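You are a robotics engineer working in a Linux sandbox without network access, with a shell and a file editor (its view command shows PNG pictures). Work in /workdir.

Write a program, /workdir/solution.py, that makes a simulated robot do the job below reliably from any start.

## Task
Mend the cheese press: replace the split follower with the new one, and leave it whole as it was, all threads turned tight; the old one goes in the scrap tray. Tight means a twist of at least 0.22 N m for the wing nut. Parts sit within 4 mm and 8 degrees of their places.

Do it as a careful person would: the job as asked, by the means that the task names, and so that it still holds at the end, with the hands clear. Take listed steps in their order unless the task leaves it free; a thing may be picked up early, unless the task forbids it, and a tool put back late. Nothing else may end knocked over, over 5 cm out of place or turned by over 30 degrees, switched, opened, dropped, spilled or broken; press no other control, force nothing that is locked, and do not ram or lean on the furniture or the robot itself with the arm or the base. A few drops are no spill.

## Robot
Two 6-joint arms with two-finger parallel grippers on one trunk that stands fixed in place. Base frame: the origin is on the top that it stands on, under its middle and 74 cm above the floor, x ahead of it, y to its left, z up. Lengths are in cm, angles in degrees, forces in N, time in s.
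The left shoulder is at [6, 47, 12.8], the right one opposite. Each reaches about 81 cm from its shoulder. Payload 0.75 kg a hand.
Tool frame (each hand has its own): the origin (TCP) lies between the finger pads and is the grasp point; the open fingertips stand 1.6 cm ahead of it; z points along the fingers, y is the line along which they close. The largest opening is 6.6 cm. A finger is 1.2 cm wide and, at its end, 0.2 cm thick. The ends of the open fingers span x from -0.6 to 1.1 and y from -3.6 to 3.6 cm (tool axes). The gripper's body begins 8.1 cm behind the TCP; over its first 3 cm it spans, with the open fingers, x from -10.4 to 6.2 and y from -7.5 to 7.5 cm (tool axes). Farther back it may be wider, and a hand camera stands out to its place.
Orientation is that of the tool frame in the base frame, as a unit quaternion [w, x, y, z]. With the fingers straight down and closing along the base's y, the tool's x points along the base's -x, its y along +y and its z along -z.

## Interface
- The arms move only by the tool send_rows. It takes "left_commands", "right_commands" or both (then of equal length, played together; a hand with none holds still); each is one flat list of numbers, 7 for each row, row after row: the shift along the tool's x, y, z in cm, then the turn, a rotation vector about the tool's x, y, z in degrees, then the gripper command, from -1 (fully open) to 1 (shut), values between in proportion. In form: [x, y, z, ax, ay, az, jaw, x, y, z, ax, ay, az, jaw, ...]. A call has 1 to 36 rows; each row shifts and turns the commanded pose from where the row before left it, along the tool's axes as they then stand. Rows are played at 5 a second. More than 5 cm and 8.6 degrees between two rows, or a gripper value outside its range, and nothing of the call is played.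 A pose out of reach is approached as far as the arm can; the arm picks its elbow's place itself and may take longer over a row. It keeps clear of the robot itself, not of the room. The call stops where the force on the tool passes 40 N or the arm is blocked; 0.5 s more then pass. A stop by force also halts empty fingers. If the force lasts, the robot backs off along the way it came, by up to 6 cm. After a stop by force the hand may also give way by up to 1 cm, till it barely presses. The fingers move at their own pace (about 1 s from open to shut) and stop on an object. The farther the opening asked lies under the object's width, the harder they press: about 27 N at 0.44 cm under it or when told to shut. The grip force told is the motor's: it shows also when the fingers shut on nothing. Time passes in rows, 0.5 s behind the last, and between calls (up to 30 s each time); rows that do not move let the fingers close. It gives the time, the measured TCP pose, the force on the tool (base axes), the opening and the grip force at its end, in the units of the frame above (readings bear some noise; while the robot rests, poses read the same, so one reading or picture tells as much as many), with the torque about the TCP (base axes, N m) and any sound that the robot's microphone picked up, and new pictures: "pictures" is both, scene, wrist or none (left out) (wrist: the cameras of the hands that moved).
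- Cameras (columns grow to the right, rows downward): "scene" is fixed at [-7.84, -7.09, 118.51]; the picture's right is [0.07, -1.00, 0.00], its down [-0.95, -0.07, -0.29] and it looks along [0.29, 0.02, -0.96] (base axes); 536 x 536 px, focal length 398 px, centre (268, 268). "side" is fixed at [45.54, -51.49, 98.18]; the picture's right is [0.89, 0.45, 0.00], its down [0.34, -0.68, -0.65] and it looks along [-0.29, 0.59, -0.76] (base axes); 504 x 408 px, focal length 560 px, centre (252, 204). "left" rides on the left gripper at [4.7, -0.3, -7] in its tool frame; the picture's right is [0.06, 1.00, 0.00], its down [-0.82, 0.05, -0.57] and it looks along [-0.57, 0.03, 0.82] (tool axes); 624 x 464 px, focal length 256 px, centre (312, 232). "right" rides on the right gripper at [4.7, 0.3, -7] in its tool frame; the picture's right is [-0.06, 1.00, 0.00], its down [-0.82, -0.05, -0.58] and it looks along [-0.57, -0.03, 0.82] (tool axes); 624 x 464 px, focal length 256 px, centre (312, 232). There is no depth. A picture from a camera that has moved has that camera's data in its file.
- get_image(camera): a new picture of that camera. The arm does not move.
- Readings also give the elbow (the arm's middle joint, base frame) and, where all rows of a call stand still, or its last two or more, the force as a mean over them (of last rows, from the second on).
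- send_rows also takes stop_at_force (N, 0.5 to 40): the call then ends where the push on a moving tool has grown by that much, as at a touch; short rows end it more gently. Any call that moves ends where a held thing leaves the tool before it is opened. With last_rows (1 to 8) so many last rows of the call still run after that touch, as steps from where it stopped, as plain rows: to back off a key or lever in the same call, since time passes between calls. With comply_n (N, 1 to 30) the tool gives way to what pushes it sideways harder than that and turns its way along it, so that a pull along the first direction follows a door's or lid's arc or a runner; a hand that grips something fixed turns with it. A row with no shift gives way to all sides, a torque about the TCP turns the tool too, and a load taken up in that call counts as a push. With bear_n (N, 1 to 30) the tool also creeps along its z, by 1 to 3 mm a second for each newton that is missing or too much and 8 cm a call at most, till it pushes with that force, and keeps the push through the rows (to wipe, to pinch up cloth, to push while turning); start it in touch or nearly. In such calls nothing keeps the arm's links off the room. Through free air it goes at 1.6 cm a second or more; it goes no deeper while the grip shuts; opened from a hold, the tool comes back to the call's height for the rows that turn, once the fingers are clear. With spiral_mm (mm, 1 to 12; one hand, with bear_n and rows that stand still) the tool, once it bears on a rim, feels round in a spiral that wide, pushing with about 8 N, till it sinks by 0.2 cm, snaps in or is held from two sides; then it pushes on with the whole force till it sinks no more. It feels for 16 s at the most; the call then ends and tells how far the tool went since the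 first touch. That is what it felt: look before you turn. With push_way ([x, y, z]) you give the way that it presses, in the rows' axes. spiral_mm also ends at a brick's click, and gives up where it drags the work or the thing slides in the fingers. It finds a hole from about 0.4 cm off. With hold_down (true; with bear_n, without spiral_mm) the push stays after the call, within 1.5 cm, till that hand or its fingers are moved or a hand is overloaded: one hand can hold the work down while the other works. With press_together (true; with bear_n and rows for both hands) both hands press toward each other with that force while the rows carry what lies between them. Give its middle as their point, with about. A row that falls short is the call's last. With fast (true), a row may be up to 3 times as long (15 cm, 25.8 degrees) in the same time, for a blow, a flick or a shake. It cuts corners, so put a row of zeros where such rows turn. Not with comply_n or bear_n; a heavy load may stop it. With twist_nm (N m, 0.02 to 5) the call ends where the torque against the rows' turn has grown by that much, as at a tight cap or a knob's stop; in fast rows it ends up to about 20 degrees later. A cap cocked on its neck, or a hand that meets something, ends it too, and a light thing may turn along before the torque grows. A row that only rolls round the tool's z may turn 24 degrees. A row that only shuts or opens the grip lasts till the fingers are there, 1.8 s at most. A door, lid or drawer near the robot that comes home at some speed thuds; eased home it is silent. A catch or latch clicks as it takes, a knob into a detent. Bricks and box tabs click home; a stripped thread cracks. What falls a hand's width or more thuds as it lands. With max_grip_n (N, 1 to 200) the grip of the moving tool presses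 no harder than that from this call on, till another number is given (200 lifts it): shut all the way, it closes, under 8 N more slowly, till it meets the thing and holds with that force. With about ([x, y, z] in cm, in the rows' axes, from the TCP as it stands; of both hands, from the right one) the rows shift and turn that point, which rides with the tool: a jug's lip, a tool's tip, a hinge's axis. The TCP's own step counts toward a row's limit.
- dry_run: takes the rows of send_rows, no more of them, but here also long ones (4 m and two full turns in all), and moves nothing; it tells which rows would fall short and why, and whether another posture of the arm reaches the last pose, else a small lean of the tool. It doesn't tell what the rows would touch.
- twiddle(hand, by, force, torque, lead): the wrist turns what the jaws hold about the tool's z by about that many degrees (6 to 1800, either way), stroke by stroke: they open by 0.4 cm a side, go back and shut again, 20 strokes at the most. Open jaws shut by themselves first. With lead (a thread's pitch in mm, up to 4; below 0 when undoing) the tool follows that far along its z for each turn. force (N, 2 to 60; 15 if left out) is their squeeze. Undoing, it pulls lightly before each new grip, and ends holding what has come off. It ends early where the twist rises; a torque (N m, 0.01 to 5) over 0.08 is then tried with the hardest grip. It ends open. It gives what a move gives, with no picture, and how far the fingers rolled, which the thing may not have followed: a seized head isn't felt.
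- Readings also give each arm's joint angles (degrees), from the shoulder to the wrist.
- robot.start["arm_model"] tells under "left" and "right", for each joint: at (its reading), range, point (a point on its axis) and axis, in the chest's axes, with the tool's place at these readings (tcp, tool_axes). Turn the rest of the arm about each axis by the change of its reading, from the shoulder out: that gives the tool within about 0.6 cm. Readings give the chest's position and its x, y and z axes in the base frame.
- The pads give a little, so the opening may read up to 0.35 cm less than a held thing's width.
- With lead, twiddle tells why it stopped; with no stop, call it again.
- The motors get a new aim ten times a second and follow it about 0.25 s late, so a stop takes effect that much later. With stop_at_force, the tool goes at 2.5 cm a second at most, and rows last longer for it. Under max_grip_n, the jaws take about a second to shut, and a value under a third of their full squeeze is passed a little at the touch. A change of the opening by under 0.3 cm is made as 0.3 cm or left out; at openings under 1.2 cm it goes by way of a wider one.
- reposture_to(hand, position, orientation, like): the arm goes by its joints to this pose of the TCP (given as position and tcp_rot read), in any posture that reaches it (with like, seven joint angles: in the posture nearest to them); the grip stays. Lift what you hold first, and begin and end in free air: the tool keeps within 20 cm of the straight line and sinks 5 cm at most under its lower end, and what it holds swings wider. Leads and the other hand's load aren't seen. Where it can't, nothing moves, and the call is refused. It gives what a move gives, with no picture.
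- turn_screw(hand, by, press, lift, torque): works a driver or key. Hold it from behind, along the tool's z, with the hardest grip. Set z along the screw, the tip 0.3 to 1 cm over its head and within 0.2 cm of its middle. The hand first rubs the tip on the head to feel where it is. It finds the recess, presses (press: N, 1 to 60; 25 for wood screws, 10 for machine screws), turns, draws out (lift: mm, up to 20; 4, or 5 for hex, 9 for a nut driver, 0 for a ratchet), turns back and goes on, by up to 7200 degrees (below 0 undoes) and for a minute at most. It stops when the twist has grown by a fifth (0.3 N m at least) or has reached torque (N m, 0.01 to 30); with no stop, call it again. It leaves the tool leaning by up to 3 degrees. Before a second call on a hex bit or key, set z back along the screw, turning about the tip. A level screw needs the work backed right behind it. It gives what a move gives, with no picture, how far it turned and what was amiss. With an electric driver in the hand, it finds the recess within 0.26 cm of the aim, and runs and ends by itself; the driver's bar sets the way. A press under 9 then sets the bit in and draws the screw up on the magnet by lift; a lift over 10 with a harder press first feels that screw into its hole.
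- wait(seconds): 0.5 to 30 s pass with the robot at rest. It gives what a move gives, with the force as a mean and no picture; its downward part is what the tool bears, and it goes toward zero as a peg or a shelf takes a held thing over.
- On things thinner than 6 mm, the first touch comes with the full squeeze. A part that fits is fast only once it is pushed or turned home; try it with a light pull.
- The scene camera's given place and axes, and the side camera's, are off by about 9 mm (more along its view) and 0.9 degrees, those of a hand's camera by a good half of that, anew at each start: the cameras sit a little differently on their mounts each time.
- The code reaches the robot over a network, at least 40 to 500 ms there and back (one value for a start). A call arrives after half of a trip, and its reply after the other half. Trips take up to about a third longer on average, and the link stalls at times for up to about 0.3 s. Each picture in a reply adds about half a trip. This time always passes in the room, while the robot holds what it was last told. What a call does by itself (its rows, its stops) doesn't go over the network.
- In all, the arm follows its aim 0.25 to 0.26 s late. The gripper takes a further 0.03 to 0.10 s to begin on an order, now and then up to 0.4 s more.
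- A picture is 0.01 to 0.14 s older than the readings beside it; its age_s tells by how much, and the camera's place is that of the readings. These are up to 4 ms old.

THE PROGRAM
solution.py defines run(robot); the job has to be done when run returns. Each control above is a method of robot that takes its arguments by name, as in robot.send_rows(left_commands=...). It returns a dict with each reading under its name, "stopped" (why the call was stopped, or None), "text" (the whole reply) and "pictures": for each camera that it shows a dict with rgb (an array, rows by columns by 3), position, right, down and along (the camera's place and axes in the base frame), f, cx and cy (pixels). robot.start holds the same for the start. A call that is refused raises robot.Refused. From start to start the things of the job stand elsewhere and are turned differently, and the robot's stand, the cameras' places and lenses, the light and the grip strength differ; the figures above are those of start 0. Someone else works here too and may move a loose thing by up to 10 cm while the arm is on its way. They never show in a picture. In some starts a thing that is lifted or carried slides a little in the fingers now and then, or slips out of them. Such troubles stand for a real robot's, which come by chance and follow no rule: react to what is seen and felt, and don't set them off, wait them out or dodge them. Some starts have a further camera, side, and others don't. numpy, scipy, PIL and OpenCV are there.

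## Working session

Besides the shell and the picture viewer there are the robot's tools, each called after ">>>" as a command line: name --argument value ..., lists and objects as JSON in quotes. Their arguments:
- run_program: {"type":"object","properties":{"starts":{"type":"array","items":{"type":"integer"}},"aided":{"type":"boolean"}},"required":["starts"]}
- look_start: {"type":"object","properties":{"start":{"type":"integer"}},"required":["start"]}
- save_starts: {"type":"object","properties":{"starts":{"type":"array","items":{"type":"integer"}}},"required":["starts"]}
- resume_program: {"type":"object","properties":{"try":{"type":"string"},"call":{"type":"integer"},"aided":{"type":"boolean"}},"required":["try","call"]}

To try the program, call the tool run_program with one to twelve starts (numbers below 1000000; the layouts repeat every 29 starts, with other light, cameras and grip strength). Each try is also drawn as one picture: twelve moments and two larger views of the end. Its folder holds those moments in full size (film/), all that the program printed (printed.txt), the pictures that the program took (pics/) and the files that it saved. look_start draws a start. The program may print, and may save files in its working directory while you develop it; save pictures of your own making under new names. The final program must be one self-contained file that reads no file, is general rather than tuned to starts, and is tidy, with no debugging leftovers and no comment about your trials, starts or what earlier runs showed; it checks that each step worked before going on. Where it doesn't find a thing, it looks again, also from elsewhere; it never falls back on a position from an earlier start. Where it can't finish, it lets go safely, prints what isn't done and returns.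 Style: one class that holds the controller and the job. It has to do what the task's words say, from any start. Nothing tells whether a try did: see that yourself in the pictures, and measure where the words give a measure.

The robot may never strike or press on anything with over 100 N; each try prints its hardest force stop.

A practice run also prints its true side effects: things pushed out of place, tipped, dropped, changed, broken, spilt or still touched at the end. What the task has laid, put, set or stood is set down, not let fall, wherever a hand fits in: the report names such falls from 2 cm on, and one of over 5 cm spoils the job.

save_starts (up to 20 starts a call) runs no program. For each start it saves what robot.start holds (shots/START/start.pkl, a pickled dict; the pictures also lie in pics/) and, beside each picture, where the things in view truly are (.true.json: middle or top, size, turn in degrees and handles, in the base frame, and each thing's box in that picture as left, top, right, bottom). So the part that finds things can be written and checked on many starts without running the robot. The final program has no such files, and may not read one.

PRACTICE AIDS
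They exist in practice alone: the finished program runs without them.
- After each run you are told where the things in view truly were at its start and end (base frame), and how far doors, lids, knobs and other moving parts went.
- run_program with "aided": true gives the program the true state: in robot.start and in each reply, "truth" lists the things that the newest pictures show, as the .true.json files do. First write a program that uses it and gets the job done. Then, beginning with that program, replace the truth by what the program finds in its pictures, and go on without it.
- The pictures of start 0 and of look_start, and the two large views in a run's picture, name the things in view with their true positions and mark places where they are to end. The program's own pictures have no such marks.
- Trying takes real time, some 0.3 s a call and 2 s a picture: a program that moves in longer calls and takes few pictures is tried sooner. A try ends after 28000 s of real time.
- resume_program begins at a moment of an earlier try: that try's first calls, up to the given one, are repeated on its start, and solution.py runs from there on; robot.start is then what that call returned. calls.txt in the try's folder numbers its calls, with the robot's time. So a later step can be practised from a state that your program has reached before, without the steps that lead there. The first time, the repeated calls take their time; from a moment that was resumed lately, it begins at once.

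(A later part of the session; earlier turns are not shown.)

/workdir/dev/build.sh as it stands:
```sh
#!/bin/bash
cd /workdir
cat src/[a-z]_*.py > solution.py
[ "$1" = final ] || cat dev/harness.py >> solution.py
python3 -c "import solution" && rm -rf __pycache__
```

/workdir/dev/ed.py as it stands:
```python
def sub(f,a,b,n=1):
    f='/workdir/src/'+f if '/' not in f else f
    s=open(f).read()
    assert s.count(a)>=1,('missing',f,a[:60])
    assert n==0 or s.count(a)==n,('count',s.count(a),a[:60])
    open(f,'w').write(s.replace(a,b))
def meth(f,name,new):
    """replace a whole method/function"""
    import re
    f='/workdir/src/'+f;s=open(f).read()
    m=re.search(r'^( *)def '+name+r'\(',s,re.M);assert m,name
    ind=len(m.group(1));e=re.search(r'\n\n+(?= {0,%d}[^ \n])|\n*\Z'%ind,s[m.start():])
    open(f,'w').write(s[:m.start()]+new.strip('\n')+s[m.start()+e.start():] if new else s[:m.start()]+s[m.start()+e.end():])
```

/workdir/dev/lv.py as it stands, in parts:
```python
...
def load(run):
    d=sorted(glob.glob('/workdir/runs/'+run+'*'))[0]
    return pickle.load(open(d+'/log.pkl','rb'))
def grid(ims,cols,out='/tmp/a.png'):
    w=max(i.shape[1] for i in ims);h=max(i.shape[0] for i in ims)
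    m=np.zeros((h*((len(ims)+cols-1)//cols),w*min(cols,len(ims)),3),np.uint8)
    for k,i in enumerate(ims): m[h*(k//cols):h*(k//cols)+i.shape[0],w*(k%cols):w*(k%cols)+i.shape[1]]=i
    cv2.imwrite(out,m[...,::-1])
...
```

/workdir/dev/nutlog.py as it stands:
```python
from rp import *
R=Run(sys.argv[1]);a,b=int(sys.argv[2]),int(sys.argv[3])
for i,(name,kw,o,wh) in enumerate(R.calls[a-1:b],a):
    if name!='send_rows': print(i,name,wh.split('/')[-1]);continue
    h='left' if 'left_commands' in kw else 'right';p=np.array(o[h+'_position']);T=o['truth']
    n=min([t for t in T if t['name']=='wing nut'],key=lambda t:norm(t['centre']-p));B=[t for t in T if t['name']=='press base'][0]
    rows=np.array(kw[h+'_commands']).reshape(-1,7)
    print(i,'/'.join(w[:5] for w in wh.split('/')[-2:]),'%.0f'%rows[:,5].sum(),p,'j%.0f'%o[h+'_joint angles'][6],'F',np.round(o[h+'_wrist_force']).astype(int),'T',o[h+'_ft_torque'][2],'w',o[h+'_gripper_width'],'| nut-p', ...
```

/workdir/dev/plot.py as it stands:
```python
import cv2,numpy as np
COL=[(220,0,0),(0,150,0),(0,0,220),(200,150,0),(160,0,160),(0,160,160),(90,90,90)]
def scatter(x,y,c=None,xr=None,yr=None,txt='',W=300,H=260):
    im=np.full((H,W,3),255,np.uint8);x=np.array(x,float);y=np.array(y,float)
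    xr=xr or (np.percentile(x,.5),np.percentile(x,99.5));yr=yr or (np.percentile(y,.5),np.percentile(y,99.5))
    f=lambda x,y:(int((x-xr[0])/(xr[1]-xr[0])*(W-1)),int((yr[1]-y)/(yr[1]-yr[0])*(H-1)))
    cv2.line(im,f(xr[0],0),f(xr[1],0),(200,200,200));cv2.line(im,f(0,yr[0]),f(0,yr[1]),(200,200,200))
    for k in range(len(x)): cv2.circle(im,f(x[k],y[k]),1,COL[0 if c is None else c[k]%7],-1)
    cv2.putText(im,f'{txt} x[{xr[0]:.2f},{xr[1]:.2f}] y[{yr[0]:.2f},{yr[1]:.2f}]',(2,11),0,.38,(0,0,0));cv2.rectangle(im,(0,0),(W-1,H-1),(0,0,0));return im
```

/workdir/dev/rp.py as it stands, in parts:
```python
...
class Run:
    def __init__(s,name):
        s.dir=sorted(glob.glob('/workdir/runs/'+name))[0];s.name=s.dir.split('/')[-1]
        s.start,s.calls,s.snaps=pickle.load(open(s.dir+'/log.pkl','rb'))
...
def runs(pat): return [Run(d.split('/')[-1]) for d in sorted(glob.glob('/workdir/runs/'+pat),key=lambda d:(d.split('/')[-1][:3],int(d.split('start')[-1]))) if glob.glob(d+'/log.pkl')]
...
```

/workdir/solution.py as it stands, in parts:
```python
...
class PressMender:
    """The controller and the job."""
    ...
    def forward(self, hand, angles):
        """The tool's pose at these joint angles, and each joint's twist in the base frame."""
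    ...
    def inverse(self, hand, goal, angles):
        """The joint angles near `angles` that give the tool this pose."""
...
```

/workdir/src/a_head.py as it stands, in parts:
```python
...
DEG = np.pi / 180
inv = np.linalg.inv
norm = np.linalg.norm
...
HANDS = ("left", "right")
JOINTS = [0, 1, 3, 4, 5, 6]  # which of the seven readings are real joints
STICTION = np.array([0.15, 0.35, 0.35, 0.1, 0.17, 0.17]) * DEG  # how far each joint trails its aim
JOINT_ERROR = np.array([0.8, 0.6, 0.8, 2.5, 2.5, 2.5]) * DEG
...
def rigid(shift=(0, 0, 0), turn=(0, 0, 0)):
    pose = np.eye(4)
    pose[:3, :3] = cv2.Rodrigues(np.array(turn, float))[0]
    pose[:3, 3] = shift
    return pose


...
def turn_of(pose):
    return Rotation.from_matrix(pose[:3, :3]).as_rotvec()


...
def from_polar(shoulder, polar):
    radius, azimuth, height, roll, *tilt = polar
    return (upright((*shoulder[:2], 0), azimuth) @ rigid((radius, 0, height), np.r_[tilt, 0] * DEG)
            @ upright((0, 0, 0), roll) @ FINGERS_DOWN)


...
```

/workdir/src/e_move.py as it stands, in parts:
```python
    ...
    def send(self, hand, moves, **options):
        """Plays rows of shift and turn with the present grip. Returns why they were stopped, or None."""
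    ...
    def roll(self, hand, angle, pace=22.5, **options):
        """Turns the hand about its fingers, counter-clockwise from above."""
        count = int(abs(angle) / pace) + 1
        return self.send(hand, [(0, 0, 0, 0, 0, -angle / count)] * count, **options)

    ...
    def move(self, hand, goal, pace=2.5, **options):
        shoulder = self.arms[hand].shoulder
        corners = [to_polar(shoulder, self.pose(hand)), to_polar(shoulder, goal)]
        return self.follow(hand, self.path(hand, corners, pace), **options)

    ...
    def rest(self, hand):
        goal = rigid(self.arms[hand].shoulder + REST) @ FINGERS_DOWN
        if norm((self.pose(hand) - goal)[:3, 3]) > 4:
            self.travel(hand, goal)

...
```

>>> run_program --starts '[0,2,5,13]' --aided true

```text
start 0: the program ran to its end; ended at 365 s after 296 calls; force stops 0; side effects: none; picture: runs/010_start0/film.png
truly, at the start (base frame, cm): press base middle [10.6, 21.1, 9.3], turned 28.0 degrees; whey pan middle [10.6, 21.1, 3.8], turned 28.0 degrees; cheese mould middle [10.6, 21.1, 7.4], turned 28.0 degrees; new follower middle [25.0, -5.3, 1.6], turned -116.0 degrees; pusher block middle [10.6, 21.1, 12.7], turned 28.0 degrees; press bar middle [10.6, 21.1, 16.1], turned 28.0 degrees; wing nut middle [1.8, 16.3, 18.2], turned 28.0 degrees; wing nut middle [19.4, 25.8, 18.2], turned 28.0 degrees; split follower middle [10.6, 21.1, 10.5], turned 28.0 degrees; scrap top [4.0, -18.0, 0.4], turned 90.0 degrees
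truly, at the end (base frame, cm): press base middle [10.6, 21.1, 9.3], turned 28.0 degrees; whey pan middle [10.6, 21.1, 3.8], turned 28.0 degrees; cheese mould middle [10.6, 21.1, 7.4], turned 28.0 degrees; new follower middle [25.0, -5.3, 1.6], turned -116.0 degrees; pusher block middle [10.6, 21.1, 12.7], turned 28.0 degrees; press bar middle [10.6, 21.1, 16.1], turned 28.0 degrees; wing nut middle [1.8, 16.3, 18.2], turned 28.0 degrees; wing nut middle [19.4, 25.8, 18.2], turned 28.0 degrees; split follower middle [10.6, 21.1, 10.5], turned 28.0 degrees; scrap top [4.0, -18.0, 0.4], turned 90.0 degrees

start 2: the program ran to its end; ended at 401 s after 296 calls; force stops 0; side effects: none; picture: runs/010_start2/film.png
truly, at the start (base frame, cm): press base middle [19.0, 5.5, 9.3], turned 103.0 degrees; whey pan middle [19.0, 5.5, 3.8], turned 103.0 degrees; cheese mould middle [19.0, 5.5, 7.4], turned 103.0 degrees; new follower middle [31.2, -20.5, 1.6], turned 18.0 degrees; pusher block middle [19.0, 5.5, 12.7], turned 103.0 degrees; press bar middle [19.0, 5.5, 16.1], turned 103.0 degrees; wing nut middle [21.2, -4.2, 18.2], turned 103.0 degrees; wing nut middle [16.7, 15.2, 18.2], turned 103.0 degrees; split follower middle [19.0, 5.5, 10.5], turned 103.0 degrees; scrap top [9.0, -23.0, 0.4], turned 90.0 degrees; scrap tray middle [9.0, -23.0, 1.3], turned 90.0 degrees
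truly, at the end (base frame, cm): press base middle [19.0, 5.5, 9.3], turned 103.0 degrees; whey pan middle [19.0, 5.5, 3.8], turned 103.0 degrees; cheese mould middle [19.0, 5.5, 7.4], turned 103.0 degrees; new follower middle [31.2, -20.5, 1.6], turned 18.0 degrees; pusher block middle [19.0, 5.5, 12.7], turned 103.0 degrees; press bar middle [19.0, 5.5, 16.1], turned 103.0 degrees; wing nut middle [21.2, -4.2, 18.2], turned 103.0 degrees; wing nut middle [16.7, 15.2, 18.2], turned 103.0 degrees; split follower middle [19.0, 5.5, 10.5], turned 103.0 degrees; scrap top [9.0, -23.0, 0.4], turned 90.0 degrees; scrap tray middle [9.0, -23.0, 1.3], turned 90.0 degrees

start 5: the program ran to its end; ended at 424 s after 296 calls; force stops 0; side effects: none; picture: runs/010_start5/film.png
truly, at the start (base frame, cm): press base middle [18.2, -12.9, 9.3], turned -108.0 degrees; whey pan middle [18.2, -12.9, 3.8], turned -108.0 degrees; cheese mould middle [18.2, -12.9, 7.4], turned -108.0 degrees; new follower middle [2.8, 29.4, 1.6], turned 27.0 degrees; pusher block middle [18.2, -12.9, 12.7], turned -108.0 degrees; press bar middle [18.2, -12.9, 16.1], turned -108.0 degrees; wing nut middle [21.4, -3.4, 18.2], turned -108.0 degrees; wing nut middle [15.1, -22.4, 18.2], turned -108.0 degrees; split follower middle [18.2, -12.9, 10.5], turned -108.0 degrees; scrap top [21.0, 23.0, 0.4], turned -90.0 degrees; scrap tray middle [21.0, 23.0, 1.3], turned -90.0 degrees; leaflet middle [48.9, 12.5, 13.3], turned -82.0 degrees
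truly, at the end (base frame, cm): press base middle [18.2, -12.9, 9.3], turned -108.0 degrees; whey pan middle [18.2, -12.9, 3.8], turned -108.0 degrees; cheese mould middle [18.2, -12.9, 7.4], turned -108.0 degrees; new follower middle [2.8, 29.4, 1.6], turned 27.0 degrees; pusher block middle [18.2, -12.9, 12.7], turned -108.0 degrees; press bar middle [18.2, -12.9, 16.1], turned -108.0 degrees; wing nut middle [21.4, -3.4, 18.2], turned -108.0 degrees; wing nut middle [15.1, -22.4, 18.2], turned -108.0 degrees; split follower middle [18.2, -12.9, 10.5], turned -108.0 degrees; scrap top [21.0, 23.0, 0.4], turned -90.0 degrees; scrap tray middle [21.0, 23.0, 1.3], turned -90.0 degrees

start 13: the program ran to its end; ended at 364 s after 296 calls; force stops 0; side effects: none; picture: runs/010_start13/film.png
truly, at the start (base frame, cm): press base middle [10.7, 22.0, 9.3], turned 148.0 degrees; whey pan middle [10.7, 22.0, 3.8], turned 148.0 degrees; cheese mould middle [10.7, 22.0, 7.4], turned 148.0 degrees; new follower middle [16.8, -3.5, 1.6], turned -32.0 degrees; pusher block middle [10.7, 22.0, 12.7], turned 148.0 degrees; press bar middle [10.7, 22.0, 16.1], turned 148.0 degrees; wing nut middle [19.2, 16.6, 18.2], turned 148.0 degrees; wing nut middle [2.2, 27.3, 18.2], turned 148.0 degrees; split follower middle [10.7, 22.0, 10.5], turned 148.0 degrees; scrap top [9.0, -23.0, 0.4], turned 90.0 degrees
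truly, at the end (base frame, cm): press base middle [10.7, 22.0, 9.3], turned 148.0 degrees; whey pan middle [10.7, 22.0, 3.8], turned 148.0 degrees; cheese mould middle [10.7, 22.0, 7.4], turned 148.0 degrees; new follower middle [16.8, -3.5, 1.6], turned -32.0 degrees; pusher block middle [10.7, 22.0, 12.7], turned 148.0 degrees; press bar middle [10.7, 22.0, 16.1], turned 148.0 degrees; wing nut middle [19.2, 16.6, 18.2], turned 148.0 degrees; wing nut middle [2.2, 27.3, 18.2], turned 148.0 degrees; split follower middle [10.7, 22.0, 10.5], turned 148.0 degrees; scrap top [9.0, -23.0, 0.4], turned 90.0 degrees; scrap tray middle [9.0, -23.0, 1.3], turned 90.0 degrees
```

```bash
cd /workdir/dev; cat > t10.py <<'E'
from rp import *
from plot import *
A=[]
for d in sorted(glob.glob('/workdir/runs/'+sys.argv[1])):
    X=pickle.load(open(d+'/x.pkl','rb'));A+=[(d[-3:],)+x for x in X]
hs=sorted({x[3] for x in A})
for hold in hs:
    for big in (1,0):
        S=[x for x in A if x[3]==hold and (x[4]==0)==big]
        e=np.array([x[10] for x in S]);eq=np.array([x[9]-x[8] for x in S])/DEG;dq=np.array([x[8]-x[7] for x in S])/DEG
        with np.printoptions(precision=3): print(hold,big,'rms',np.sqrt((e**2).mean(0)),'q',np.sqrt((eq**2).mean(0)),'signed',(eq*np.sign(dq)).mean(0))
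ims=[]
for hold in hs[1:]:
    S=[x for x in A if x[3]==hold];keys=sorted({x[:2] for x in S})
    eq=np.array([x[9]-x[8] for x in S])/DEG;dq=np.array([x[8]-x[7] for x in S])/DEG
    ims.append(np.hstack([scatter(np.clip(dq[:,j],-1,1),eq[:,j],[keys.index(x[:2]) for x in S],(-1.05,1.05),(-.4,.4),f'h{hold} j{j}') for j in (0,1,2,4)]))
cv2.imwrite('/tmp/a.png',np.vstack(ims))
for k in keys:
  for rad in (26,38,46):
    S=[x for x in A if x[:2]==k and x[3]>0 and x[2]==rad];eq=np.array([x[9]-x[8] for x in S])/DEG;dq=np.array([x[8]-x[7] for x in S])/DEG
    print(k,rad,(eq*np.sign(dq)).mean(0))
E
python3 t10.py '010*'
```

```text
-1 1 rms [0.134 0.096 0.222] q [0.192 0.443 0.437 0.189 0.322 0.255] signed [ 0.008 -0.245 -0.165 -0.081 -0.068 -0.001]
-1 0 rms [0.095 0.08  0.159] q [0.139 0.276 0.313 0.154 0.246 0.206] signed [-0.007 -0.136 -0.07  -0.046 -0.028 -0.012]
0 1 rms [0.182 0.096 0.34 ] q [0.189 0.534 0.398 0.2   0.267 0.254] signed [-0.029 -0.43  -0.233 -0.124 -0.071 -0.094]
0 0 rms [0.098 0.068 0.147] q [0.145 0.265 0.272 0.167 0.205 0.2  ] signed [-0.06  -0.186 -0.153 -0.069 -0.054 -0.072]
1 1 rms [0.131 0.088 0.247] q [0.152 0.36  0.291 0.15  0.202 0.182] signed [ 0.051 -0.234 -0.097 -0.051  0.007  0.017]
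1 0 rms [0.085 0.068 0.17 ] q [0.123 0.255 0.219 0.137 0.177 0.179] signed [-0.026 -0.162 -0.035 -0.043  0.001  0.008]
3 1 rms [0.13  0.085 0.267] q [0.169 0.381 0.283 0.183 0.202 0.171] signed [ 0.032 -0.248 -0.017 -0.066  0.066  0.015]
3 0 rms [0.078 0.068 0.167] q [0.128 0.227 0.236 0.135 0.187 0.171] signed [-0.004 -0.124 -0.005 -0.031  0.027  0.   ]
('rt0', 'left') 26 [ 0.   -0.04 -0.09 -0.02 -0.04  0.05]
('rt0', 'left') 38 [ 0.   -0.16 -0.02 -0.05  0.01 -0.05]
('rt0', 'left') 46 [-0.   -0.3   0.03 -0.04  0.06  0.01]
('rt0', 'right') 26 [ 0.02 -0.08 -0.12 -0.04  0.02  0.03]
('rt0', 'right') 38 [ 0.03 -0.16  0.01 -0.06  0.05 -0.01]
('rt0', 'right') 46 [ 0.02 -0.24 -0.04 -0.07  0.05  0.01]
('rt2', 'left') 26 [ 0.03 -0.05 -0.11 -0.05 -0.08  0.04]
('rt2', 'left') 38 [-0.04 -0.17 -0.06 -0.07 -0.01 -0.06]
('rt2', 'left') 46 [-0.01 -0.31 -0.03 -0.04 -0.01 -0.02]
('rt2', 'right') 26 [-0.02 -0.11 -0.03 -0.08 -0.02 -0.02]
('rt2', 'right') 38 [ 0.   -0.11  0.1  -0.05  0.02  0.02]
('rt2', 'right') 46 [ 0.   -0.21  0.1  -0.06 -0.01 -0.04]
('rt5', 'left') 26 [ 0.04 -0.09 -0.02 -0.06 -0.    0.02]
('rt5', 'left') 38 [ 0.02 -0.2   0.02 -0.07  0.1   0.01]
('rt5', 'left') 46 [ 0.02 -0.25 -0.01 -0.03  0.02  0.02]
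('rt5', 'right') 26 [-0.06 -0.05 -0.06 -0.09  0.02 -0.04]
('rt5', 'right') 38 [-0.   -0.18 -0.07 -0.05  0.03 -0.  ]
('rt5', 'right') 46 [ 0.02 -0.39 -0.03 -0.02  0.06  0.05]
('t13', 'left') 26 [ 0.07 -0.07 -0.03 -0.07  0.03  0.09]
('t13', 'left') 38 [ 0.02 -0.17  0.02  0.    0.07 -0.01]
('t13', 'left') 46 [ 0.01 -0.24  0.02 -0.01  0.13 -0.03]
('t13', 'right') 26 [-0.02 -0.07 -0.11 -0.02  0.03  0.08]
('t13', 'right') 38 [-0.02 -0.22 -0.13 -0.03 -0.02  0.03]
('t13', 'right') 46 [-0.04 -0.34 -0.11 -0.    0.01  0.02]
```

View /tmp/a.png

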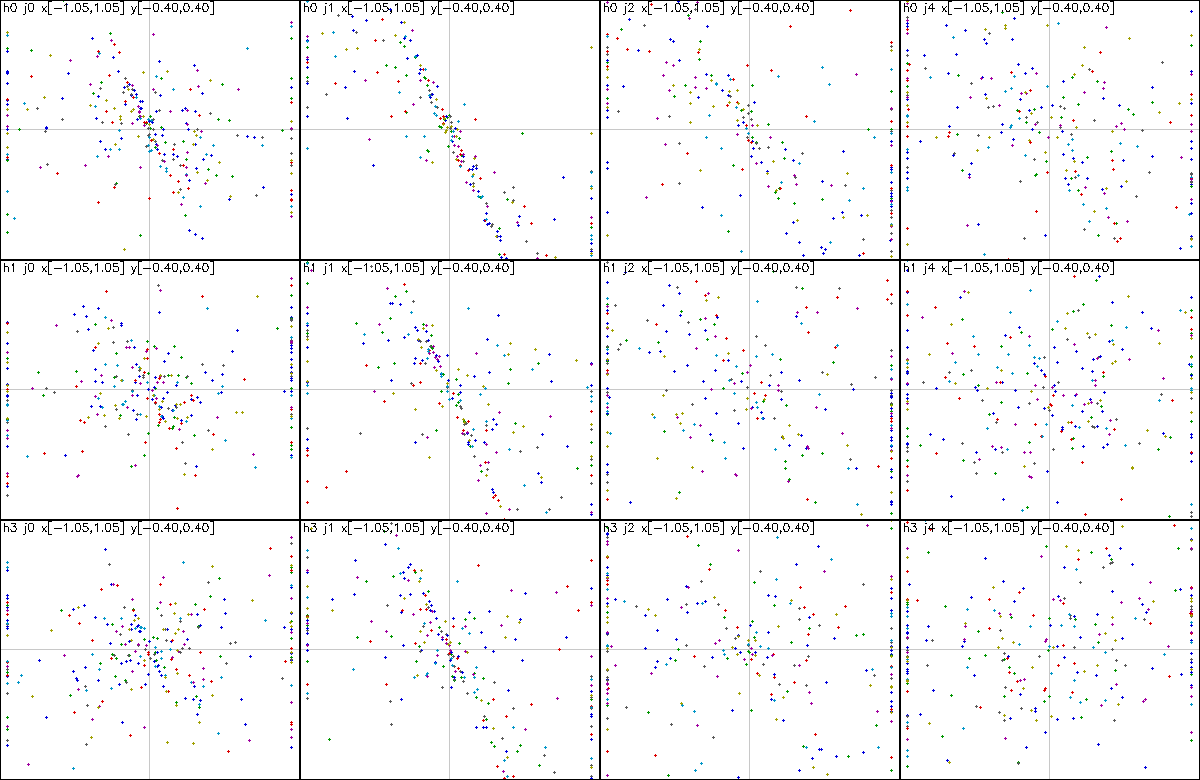

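```bash
cd /workdir/dev; cat > t11.py <<'E'
from rp import *
from plot import *
ims=[]
for d in sorted(glob.glob('/workdir/runs/010*'))[:3]:
    X=pickle.load(open(d+'/x.pkl','rb'))[:144]
    dc=np.array([x[5]-x[4] for x in X])/DEG;dh=np.array([x[8]-x[6] for x in X])/DEG
    e=np.cumsum(dc-dh,0)
    ims.append(np.hstack([scatter(np.arange(144),e[:,j],[int(x) for x in (dh[:,j]>0.05)+2*(dh[:,j]<-.05)],(0,144),(-2.5,2.5),f'j{j}') for j in (0,1,3,5)]))
cv2.imwrite('/tmp/a.png',np.vstack(ims))
E
python3 t11.py; grep "^X" ../runs/009_start0/printed.txt
```

```text
X big [-0.01 -0.33 -0.13 -0.15 -0.06  0.11] [0.9 0.5 5.4]
X wait [-0.01 -0.31 -0.06 -0.15 -0.14  0.1 ] [1.7 0.8 5.5]
X wait [-0.   -0.26 -0.07 -0.14 -0.08  0.11] [0.1 0.7 5.5]
X wait [-0.   -0.26 -0.03 -0.14 -0.12  0.11] [0.4 0.  4.5]
X zero [ 0.02 -0.27  0.01 -0.14 -0.14  0.14] [-0.1  0.2  3.6]
X zero [ 0.02 -0.28  0.05 -0.14 -0.18  0.14] [-0.2  0.2  3.6]
X zero [-0.03 -0.23  0.02 -0.14 -0.19  0.09] [-0.1  0.3  3.8]
X zero [-0.04 -0.16 -0.04 -0.12 -0.09  0.08] [-0.3  0.9  3.2]
X zero10 [-0.04 -0.16  0.02 -0.12 -0.15  0.08] [-1.1  0.5  2.7]
X +.2 [ 0.07 -0.31 -0.02 -0.41 -0.43  0.18] [ 0.8 -0.3  2.1]
X +.2 [ 0.   -0.26 -0.21 -0.52 -0.32  0.12] [0.  0.3 2.8]
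X +.2 [-0.09 -0.28 -0.39 -0.29 -0.21  0.06] [ 1.9 -0.3  2.9]
X +.2 [ 0.06 -0.36 -0.01 -0.46 -0.29  0.31] [2.7 0.1 5. ]
X +.2 [ 0.11 -0.11 -0.07 -0.63 -0.27  0.48] [-2.3  0.9 -0.3]
X +.2 [-0.02 -0.16 -0.21 -0.39 -0.18  0.14] [-0.2  0.7  1.5]
X +.2 [-0.06 -0.3  -0.27 -0.52 -0.25  0.22] [1.3 0.3 3.3]
X +.2 [ 0.08 -0.48 -0.2  -0.61 -0.29  0.37] [1.1 0.6 2.3]
X -.2 [ 0.27  0.01 -0.11 -0.32  0.3   0.46] [0.3 0.4 1.1]
X -.2 [ 0.16  0.21  0.1  -0.07  0.25  0.23] [ 1.1 -0.8  0.4]
X -.2 [ 0.06  0.3   0.41  0.14 -0.02  0.24] [-0.7  0.  -2.6]
X -.2 [ 0.22  0.53  0.47 -0.16  0.14  0.27] [-1.8 -0.2 -5.2]
X -.2 [ 0.2   0.69  0.48 -0.03  0.23  0.24] [ 3.  -0.4 -3.1]
X -.2 [ 0.24  0.81  0.65 -0.03  0.1   0.26] [ 0.  -0.7 -4.7]
X -.2 [ 0.29  0.64  0.8  -0.08 -0.04  0.19] [ 1.3 -0.5 -4.4]
X -.2 [ 0.41  0.91  0.47 -0.05  0.29  0.3 ] [ 1.1 -0.9 -5.5]
X 1.5 [ 0.11 -0.21 -0.43 -0.33 -0.18  0.07] [0.6 0.4 4.2]
X 1.5 [ 0.62  0.73  0.48 -0.13  0.6   0.5 ] [ 2.  -0.6 -4.4]
X 1.5 [ 0.18 -0.56 -0.12 -0.45 -0.23  0.25] [1.3 0.6 3.4]
X 1.5 [ 0.33  0.62  0.69 -0.05  0.37  0.21] [ 1.3 -0.8 -4.2]
X 5x.3 [-0.02 -0.31 -0.3  -0.44 -0.19  0.16] [1.8 0.  4.8]
X 5x.3 [ 0.35  0.9   0.11 -0.18  0.56  0.12] [ 0.  -0.5 -4.4]
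X 5x.3 [-0.07 -0.08 -0.58 -0.33 -0.15  0.  ] [1.6 0.4 3. ]
X 5x.3 [0.42 1.03 0.29 0.05 0.22 0.19] [ 1.4 -1.6 -3.4]
X dither [ 0.06  0.3  -0.18 -0.28  0.07  0.09] [-3.8  0.1 -3.4]
X dither [ 0.1   0.6  -0.05 -0.25 -0.13 -0.14] [ 9.4 -2.8  3.7]
X dither [ 0.38  0.38 -0.31 -0.39  0.03  0.4 ] [ 6.8 -2.2  5.8]
X dither [ 0.23  0.68 -0.24 -0.26 -0.12 -0.02] [ 9.9 -2.7  5.3]
X roll [ 0.16  0.75 -0.32 -0.22  0.   -0.43] [ 5.  -1.4 -0.6]
X roll [ 0.11  0.73 -0.31 -0.27  0.16 -0.16] [ 5.5 -1.1  0.4]
X roll [ 0.13  0.76 -0.37 -0.24  0.19 -0.4 ] [-0.8 -0.7 -3.3]
X roll [ 0.11  0.73 -0.34 -0.23  0.09 -0.08] [10.8 -2.   6.1]
```

View /tmp/a.png

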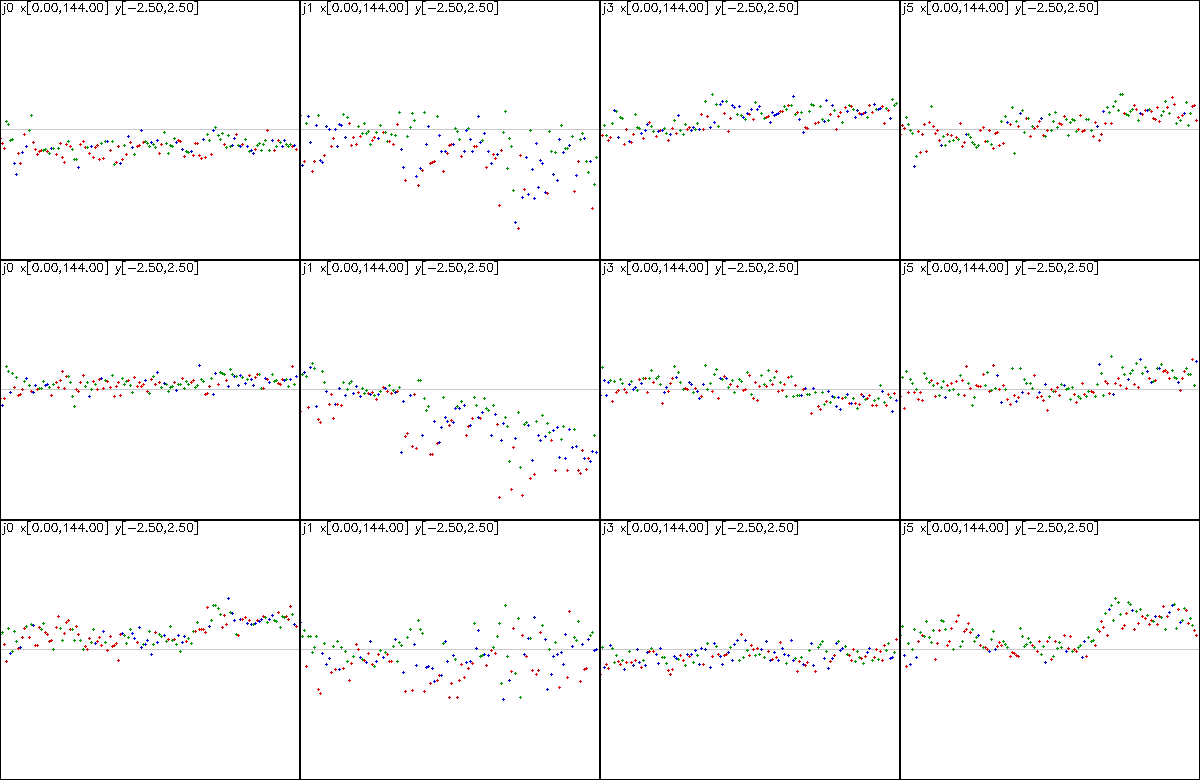

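```bash
cd /workdir/src; PYTHONPATH=../dev python3 - <<'E'
from ed import *
sub('a_head.py','[0.15, 0.35, 0.35, 0.1, 0.17, 0.17]','[0.15, 0.6, 0.36, 0.14, 0.16, 0.17]')
meth('e_move.py','follow','''
    def follow(self, hand, poses, leak=0.5, gain=12, **options):
        """Leads the tool through these poses, aiming ahead of each joint by what friction holds it back."""
        arm = self.arms[hand]
        stiction = STICTION * [1, norm((poses[-1][:3, 3] - arm.shoulder)[:2]) / 38, 1, 1, 1, 1]
        angles, lead = arm.angles, leak * np.clip(arm.lag, -stiction, stiction)
        aims = [angles + lead]
        for pose in poses:
            goal = self.inverse(hand, pose @ inv(self.nodes[hand].local), angles + arm.errors) - arm.errors
            angles, lead = goal, np.clip(lead + gain * (goal - angles), -stiction, stiction)
            aims.append(angles + lead)
        arm.lag = angles - arm.angles
        aims = [self.forward(hand, aim)[0] for aim in (*aims, aims[-1], angles)]
        moves = [inv(a) @ b for a, b in zip(aims, aims[1:])]
        return self.send(hand, [np.r_[move[:3, 3], turn_of(move) / DEG] for move in moves], **options)
''')
E
cat > ../dev/x2.py <<'E'

def mend(self):
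    rng=np.random.default_rng(int(abs(self.robot.start['left_position'][0])*100));out=[]
    for h in HANDS:
        arm=self.arms[h];sg=1 if h=='left' else -1
        for rad,z in ((26,26),(38,26),(46,24)):
            home=from_polar(arm.shoulder,(rad,-sg*10,z,20,0,0))
            self.move(h,home)
            for leak,gain in itertools.product((1,.5,0),(3,12)):
                g=rigid(rng.normal(size=3)*1.5)@home;e=[]
                for k in range(7):
                    self.move(h,g,1.5,leak=leak,gain=gain);e.append((self.pose(h)-g)[:3,3])
                for k in range(2):
                    self.roll(h,60*(-1)**k);e.append((self.pose(h)-g)[:3,3])
                out.append((leak,gain,rad,e))
        self.rest(h)
    pickle.dump(out,open('x.pkl','wb'))
PressMender.mend=mend
E
cd ..; dev/build.sh; cat dev/x2.py >> solution.py
```

```text
(no output)
```

>>> run_program --starts '[0,2,13]' --aided true

```text
start 0: the program ran to its end; ended at 412 s after 332 calls; force stops 0; side effects: none; picture: runs/011_start0/film.png
truly, at the start (base frame, cm): press base middle [10.6, 21.1, 9.3], turned 28.0 degrees; whey pan middle [10.6, 21.1, 3.8], turned 28.0 degrees; cheese mould middle [10.6, 21.1, 7.4], turned 28.0 degrees; new follower middle [25.0, -5.3, 1.6], turned -116.0 degrees; pusher block middle [10.6, 21.1, 12.7], turned 28.0 degrees; press bar middle [10.6, 21.1, 16.1], turned 28.0 degrees; wing nut middle [1.8, 16.3, 18.2], turned 28.0 degrees; wing nut middle [19.4, 25.8, 18.2], turned 28.0 degrees; split follower middle [10.6, 21.1, 10.5], turned 28.0 degrees; scrap top [4.0, -18.0, 0.4], turned 90.0 degrees
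truly, at the end (base frame, cm): press base middle [10.6, 21.1, 9.3], turned 28.0 degrees; whey pan middle [10.6, 21.1, 3.8], turned 28.0 degrees; cheese mould middle [10.6, 21.1, 7.4], turned 28.0 degrees; new follower middle [25.0, -5.3, 1.6], turned -116.0 degrees; pusher block middle [10.6, 21.1, 12.7], turned 28.0 degrees; press bar middle [10.6, 21.1, 16.1], turned 28.0 degrees; wing nut middle [1.8, 16.3, 18.2], turned 28.0 degrees; wing nut middle [19.4, 25.8, 18.2], turned 28.0 degrees; split follower middle [10.6, 21.1, 10.5], turned 28.0 degrees; scrap top [4.0, -18.0, 0.4], turned 90.0 degrees

start 2: the program ran to its end; ended at 458 s after 332 calls; force stops 0; side effects: none; picture: runs/011_start2/film.png
truly, at the start (base frame, cm): press base middle [19.0, 5.5, 9.3], turned 103.0 degrees; whey pan middle [19.0, 5.5, 3.8], turned 103.0 degrees; cheese mould middle [19.0, 5.5, 7.4], turned 103.0 degrees; new follower middle [31.2, -20.5, 1.6], turned 18.0 degrees; pusher block middle [19.0, 5.5, 12.7], turned 103.0 degrees; press bar middle [19.0, 5.5, 16.1], turned 103.0 degrees; wing nut middle [21.2, -4.2, 18.2], turned 103.0 degrees; wing nut middle [16.7, 15.2, 18.2], turned 103.0 degrees; split follower middle [19.0, 5.5, 10.5], turned 103.0 degrees; scrap top [9.0, -23.0, 0.4], turned 90.0 degrees; scrap tray middle [9.0, -23.0, 1.3], turned 90.0 degrees
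truly, at the end (base frame, cm): press base middle [19.0, 5.5, 9.3], turned 103.0 degrees; whey pan middle [19.0, 5.5, 3.8], turned 103.0 degrees; cheese mould middle [19.0, 5.5, 7.4], turned 103.0 degrees; new follower middle [31.2, -20.5, 1.6], turned 18.0 degrees; pusher block middle [19.0, 5.5, 12.7], turned 103.0 degrees; press bar middle [19.0, 5.5, 16.1], turned 103.0 degrees; wing nut middle [21.2, -4.2, 18.2], turned 103.0 degrees; wing nut middle [16.7, 15.2, 18.2], turned 103.0 degrees; split follower middle [19.0, 5.5, 10.5], turned 103.0 degrees; scrap top [9.0, -23.0, 0.4], turned 90.0 degrees; scrap tray middle [9.0, -23.0, 1.3], turned 90.0 degrees

start 13: the program ran to its end; ended at 412 s after 332 calls; force stops 0; side effects: none; picture: runs/011_start13/film.png
truly, at the start (base frame, cm): press base middle [10.7, 22.0, 9.3], turned 148.0 degrees; whey pan middle [10.7, 22.0, 3.8], turned 148.0 degrees; cheese mould middle [10.7, 22.0, 7.4], turned 148.0 degrees; new follower middle [16.8, -3.5, 1.6], turned -32.0 degrees; pusher block middle [10.7, 22.0, 12.7], turned 148.0 degrees; press bar middle [10.7, 22.0, 16.1], turned 148.0 degrees; wing nut middle [19.2, 16.6, 18.2], turned 148.0 degrees; wing nut middle [2.2, 27.3, 18.2], turned 148.0 degrees; split follower middle [10.7, 22.0, 10.5], turned 148.0 degrees; scrap top [9.0, -23.0, 0.4], turned 90.0 degrees
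truly, at the end (base frame, cm): press base middle [10.7, 22.0, 9.3], turned 148.0 degrees; whey pan middle [10.7, 22.0, 3.8], turned 148.0 degrees; cheese mould middle [10.7, 22.0, 7.4], turned 148.0 degrees; new follower middle [16.8, -3.5, 1.6], turned -32.0 degrees; pusher block middle [10.7, 22.0, 12.7], turned 148.0 degrees; press bar middle [10.7, 22.0, 16.1], turned 148.0 degrees; wing nut middle [19.2, 16.6, 18.2], turned 148.0 degrees; wing nut middle [2.2, 27.3, 18.2], turned 148.0 degrees; split follower middle [10.7, 22.0, 10.5], turned 148.0 degrees; scrap top [9.0, -23.0, 0.4], turned 90.0 degrees; scrap tray middle [9.0, -23.0, 1.3], turned 90.0 degrees
```

```bash
cd /workdir/dev; python3 - <<'E'
from rp import *
A=sum([pickle.load(open(d+'/x.pkl','rb')) for d in glob.glob('/workdir/runs/011*')],[])
for k in sorted({x[:2] for x in A}):
    e=np.array([x[3] for x in A if x[:2]==k]);l=norm(e[...,:2],axis=2)
    with np.printoptions(precision=3): print(k,'lat',np.sqrt((l**2).mean(0)),'z',np.sqrt((e[...,2]**2).mean(0))[[0,1,3,6]],'P<.06 %.2f'%(l[:,1:7]<.06).mean(),'roll',np.sqrt((norm(e[:,8,:2]-e[:,6,:2],axis=1)**2).mean()).round(3))
E
```

```text
(0, 3) lat [0.122 0.09  0.083 0.098 0.093 0.072 0.055 0.062 0.074] z [0.143 0.074 0.054 0.053] P<.06 0.43 roll 0.063
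(0, 12) lat [0.135 0.109 0.112 0.069 0.081 0.09  0.085 0.093 0.098] z [0.163 0.123 0.064 0.095] P<.06 0.45 roll 0.07
(0.5, 3) lat [0.134 0.085 0.066 0.066 0.068 0.066 0.076 0.067 0.081] z [0.219 0.123 0.065 0.095] P<.06 0.47 roll 0.073
(0.5, 12) lat [0.124 0.084 0.093 0.071 0.071 0.069 0.083 0.082 0.081] z [0.158 0.097 0.046 0.078] P<.06 0.56 roll 0.069
(1, 3) lat [0.141 0.122 0.097 0.109 0.108 0.093 0.086 0.091 0.116] z [0.196 0.133 0.109 0.118] P<.06 0.36 roll 0.07
(1, 12) lat [0.174 0.133 0.107 0.129 0.1   0.094 0.092 0.078 0.085] z [0.212 0.194 0.166 0.183] P<.06 0.39 roll 0.079
```

```bash
cd /workdir/dev; for s in 0 2 5; do echo == $s; python3 nutlog.py 008_start$s 1 400 | grep "strok/" | awk 'NR%4==1 || NR%4==2' | cut -c1-125 | sed 's/strok\///; s/ \+/ /g' | tail -17; done; python3 - <<'E'
from rp import *
for R in runs('00[78]*'):
    for nm in ('new follower','scrap','leaflet'):
        last=None
        for i,c in enumerate(R.calls,1):
            t=[t for t in c[2].get('truth') or [] if t['name']==nm]
            if t:
                p=np.array(t[0].get('centre',t[0].get('top')))
                if last is not None and norm(p-last)>.5 and p[2]<14 and abs(p[2]-last[2])<.2: print(R.name,i,c[3],nm,last,p)
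                last=p
E
```

```text
== 0
92 roll -181 [19.68 26.62 19.5 ] j89 F [ 7 -6 3] T 0.0 w 1.57 | nut-p [ 0. -0.1 -0.6] -171 base [11.0, 21.6] 30.0 
104 grip 0 [19.26 26.39 19.53] j-90 F [ 6 -8 4] T -0.04 w 1.6 | nut-p [ 0.4 0.1 -0.5] 8 base [11.0, 21.6] 30.0 
105 roll -180 [19.82 26.84 19.55] j89 F [ 6 -2 6] T -0.03 w 1.6 | nut-p [-0.1 -0.2 -0.6] -172 base [11.0, 21.7] 30.0 
144 grip 0 [ 2.33 16.95 18.59] j-43 F [0 1 3] T -0.04 w 1.68 | nut-p [ 0.1 -0.2 -0.4] 30 base [11.0, 21.7] 30.0 
145 roll -185 [ 2.16 16.81 18.63] j141 F [-2 2 6] T -0.08 w 1.6 | nut-p [ 0.2 -0.1 -0.3] -165 base [11.0, 21.7] 30.0 
162 grip 0 [ 2.24 17.08 18.9 ] j-38 F [0 0 2] T 0.0 w 0.0 | nut-p [-0. -2.6 -0.7] 139 base [10.4, 20.3] 35.0 
163 roll -180 [ 2.25 17.09 18.77] j141 F [-1 -1 0] T 0.0 w 0.0 | nut-p [-0. -2.6 -0.6] 139 base [10.4, 20.3] 35.0 
176 grip 0 [ 2.19 17. 19.01] j-38 F [ 0 -4 -3] T -0.01 w 0.0 | nut-p [-3.5 3.6 -0.8] 20 base [8.3, 23.4] 16.0 
177 roll -180 [ 2.08 16.98 19.08] j142 F [ 0 -2 -3] T 0.04 w 0.0 | nut-p [-3.4 3.6 -0.9] 20 base [8.3, 23.4] 16.0 
187 grip 0 [ 2.23 16.83 19.19] j-38 F [ 0 0 -1] T -0.02 w 0.0 | nut-p [-3.5 3.8 -1. ] 20 base [8.3, 23.4] 16.0 
188 roll -179 [ 2.22 16.83 19.19] j141 F [ 0 -1 1] T -0.06 w 0.0 | nut-p [-3.5 3.8 -1. ] 20 base [8.3, 23.4] 16.0 
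203 grip 0 [ 2.18 16.96 19.31] j-38 F [ 0 4 -4] T -0.02 w 0.0 | nut-p [-3.5 3.6 -1.1] 20 base [8.3, 23.4] 16.0 
204 roll -180 [ 2.15 16.91 19.42] j142 F [ 1 1 -2] T 0.01 w 0.0 | nut-p [-3.4 3.7 -1.2] 20 base [8.3, 23.4] 16.0 
217 grip 0 [ 2.28 16.8 19.39] j-39 F [ 1 5 -3] T -0.04 w 0.0 | nut-p [-3.6 3.8 -1.2] 20 base [8.3, 23.4] 16.0 
218 roll -180 [ 2.23 16.76 19.37] j141 F [ 0 4 -1] T -0.02 w 0.0 | nut-p [-3.5 3.8 -1.2] 20 base [8.3, 23.4] 16.0 
230 grip 0 [ 1.95 16.87 19.51] j-37 F [ 0 -2 -2] T -0.02 w 0.0 | nut-p [-3.2 3.7 -1.3] 20 base [8.3, 23.4] 16.0 
231 roll -179 [ 1.93 16.84 19.55] j142 F [ 0 -7 0] T -0.03 w 0.0 | nut-p [-3.2 3.8 -1.4] 20 base [8.3, 23.4] 16.0 
== 2
172 roll -180 [21.39 -4.27 18.59] j-90 F [2 2 6] T -0.02 w 1.59 | nut-p [-0.2 0.1 -0.2] -45 base [19.0, 5.5] 103.0 
190 grip 0 [21.67 -4.28 18.81] j90 F [0 5 4] T -0.03 w 0.0 | nut-p [ 8.1 1.4 -0.4] -44 base [21.7, 3.0] 144.0 
191 roll -180 [21.72 -4.38 18.74] j-90 F [-3 -5 -2] T 0.01 w 0.0 | nut-p [ 8.1 1.5 -0.3] -44 base [21.7, 3.0] 144.0 
204 grip 0 [21.38 -4.24 18.89] j90 F [ 3 12 1] T 0.02 w 0.0 | nut-p [ 8.4 1.3 -0.5] -44 base [21.7, 3.0] 144.0 
205 roll -180 [21.41 -4.27 18.82] j-90 F [ 5 11 2] T 0.01 w 0.0 | nut-p [ 8.4 1.4 -0.4] -44 base [21.7, 3.0] 144.0 
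221 grip 0 [21.32 -4.07 18.59] j90 F [2 5 5] T 0.01 w 0.0 | nut-p [ 8.5 1.2 -0.2] -44 base [21.7, 3.0] 144.0 
222 roll -180 [21.26 -4.21 18.59] j-89 F [ -5 -13 -5] T -0.05 w 0.0 | nut-p [ 8.5 1.3 -0.2] -44 base [21.7, 3.0] 144.
235 grip 0 [21.43 -4.1 18.95] j90 F [-2 -4 -6] T 0.01 w 0.0 | nut-p [ 8.4 1.2 -0.6] -44 base [21.7, 3.0] 144.0 
236 roll -180 [21.49 -4.11 19.03] j-89 F [-2 -6 -5] T -0.01 w 0.0 | nut-p [ 8.3 1.2 -0.6] -44 base [21.7, 3.0] 144.0 
250 grip 0 [21.38 -3.89 18.87] j90 F [ 5 14 2] T -0.01 w 0.0 | nut-p [ 8.4 1. -0.5] -44 base [21.7, 3.0] 144.0 
251 roll -180 [21.31 -4.04 18.95] j-89 F [ 0 0 -4] T -0.02 w 0.0 | nut-p [ 8.5 1.1 -0.6] -44 base [21.7, 3.0] 144.0 
266 grip 0 [21.45 -4.09 18.51] j90 F [1 1 4] T 0.01 w 0.0 | nut-p [ 8.4 1.2 -0.1] -44 base [21.7, 3.0] 144.0 
267 roll -180 [21.41 -4.15 18.44] j-90 F [-2 -7 -1] T 0.0 w 0.0 | nut-p [ 8.4 1.3 -0. ] -44 base [21.7, 3.0] 144.0 
281 grip 0 [21.46 -4.09 18.8 ] j90 F [0 2 4] T -0.02 w 0.0 | nut-p [ 8.3 1.2 -0.4] -44 base [21.7, 3.0] 144.0 
282 roll -180 [21.4 -4.15 18.81] j-90 F [ -4 -12 -6] T 0.02 w 0.0 | nut-p [ 8.4 1.3 -0.4] -44 base [21.7, 3.0] 144.0
297 grip 0 [21.6 -4.16 18.75] j90 F [-1 -2 0] T 0.0 w 0.0 | nut-p [ 8.2 1.3 -0.4] -44 base [21.7, 3.0] 144.0 
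298 roll -180 [21.72 -4.21 18.74] j-90 F [-2 -5 -1] T -0.03 w 0.0 | nut-p [ 8.1 1.3 -0.3] -44 base [21.7, 3.0] 144.0 
== 5
246 roll -180 [ 15.21 -22.22 18.76] j-85 F [ 0 2 12] T 0.02 w 1.62 | nut-p [-0.1 -0.1 -0.4] 170 base [18.2, -12.8] -1
259 grip 0 [ 15.18 -22.18 18.73] j94 F [0 1 2] T 0.04 w 1.62 | nut-p [-0.1 -0.1 -0.2] -7 base [18.2, -12.8] -108.0 
260 roll -180 [ 15.12 -22.14 18.8 ] j-85 F [-2 0 5] T -0.05 w 1.62 | nut-p [-0. -0.2 -0.2] 173 base [18.2, -12.8] -
269 grip 0 [ 15.3 -22.2 18.7] j94 F [ 0 -1 2] T 0.0 w 1.62 | nut-p [-0.2 -0.1 -0.1] -6 base [18.2, -12.8] -108.0 
270 roll -180 [ 15. -22.11 18.73] j-86 F [-1 3 7] T -0.06 w 1.61 | nut-p [ 0.1 -0.2 -0. ] 176 base [18.2, -12.8] -
284 grip 0 [ 15.25 -22.31 18.91] j93 F [2 4 0] T 0.02 w 0.0 | nut-p [ 5.1 -0.6 -0.2] 121 base [20.1, -12.9] -88.0 
285 roll -180 [ 15.31 -22.37 18.88] j-86 F [2 4 3] T -0.04 w 0.0 | nut-p [ 5. -0.5 -0.2] 121 base [20.1, -12.9] -88.0
296 grip 0 [ 15.15 -22.37 18.75] j94 F [3 6 2] T -0.01 w 0.0 | nut-p [ 5.2 -0.6 -0.1] -114 base [19.9, -13.0] -87.0 
297 roll -180 [ 15.08 -22.42 18.69] j-86 F [1 4 2] T -0.04 w 0.0 | nut-p [ 5.3 -0.6 0. ] -114 base [19.9, -13.0] -87.
311 grip 0 [ 15.15 -22.16 18.9 ] j94 F [ 0 0 -6] T -0.02 w 0.0 | nut-p [ 5.2 -0.8 -0.2] -110 base [19.9, -13.0] -87.0
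312 roll -180 [ 15.19 -22.1 19.03] j-86 F [ 1 0 -3] T -0.04 w 0.0 | nut-p [ 5.2 -0.9 -0.3] -110 base [19.9, -13.0] -
324 grip 0 [ 15.15 -22.4 18.83] j94 F [ 0 4 -3] T -0.03 w 0.0 | nut-p [ 5.2 -0.6 -0.1] -110 base [19.9, -13.0] -87.0
325 roll -180 [ 15.18 -22.42 18.95] j-86 F [2 6 0] T -0.05 w 0.0 | nut-p [ 5.2 -0.6 -0.2] -110 base [19.9, -13.0] -87.
336 grip 0 [ 15.17 -22.42 18.81] j95 F [3 7 3] T 0.02 w 0.0 | nut-p [ 5.2 -0.6 -0.1] -110 base [19.9, -13.0] -87.0 
337 roll -181 [ 15.16 -22.46 18.75] j-86 F [ 1 2 -2] T 0.0 w 0.0 | nut-p [ 5.2 -0.5 -0.1] -110 base [19.9, -13.0] -87
345 grip 0 [ 15.04 -22.26 18.84] j94 F [-3 -7 -5] T 0.01 w 0.0 | nut-p [ 5.4 -0.7 -0.1] -110 base [19.9, -13.0] -87.0 
346 roll -180 [ 15.04 -22.29 18.89] j-85 F [-2 -6 -4] T -0.03 w 0.0 | nut-p [ 5.4 -0.7 -0.2] -110 base [19.9, -13.0] -
008_start13 654 tighten/stroke/roll new follower [11.1 22.3 10.5] [11.6 22.1 10.5]
008_start13 655 tighten new follower [11.6 22.1 10.5] [12.5 22.  10.5]
008_start13 674 tighten/stroke/roll new follower [12.5 22.2 10.5] [13.2 21.8 10.5]
```

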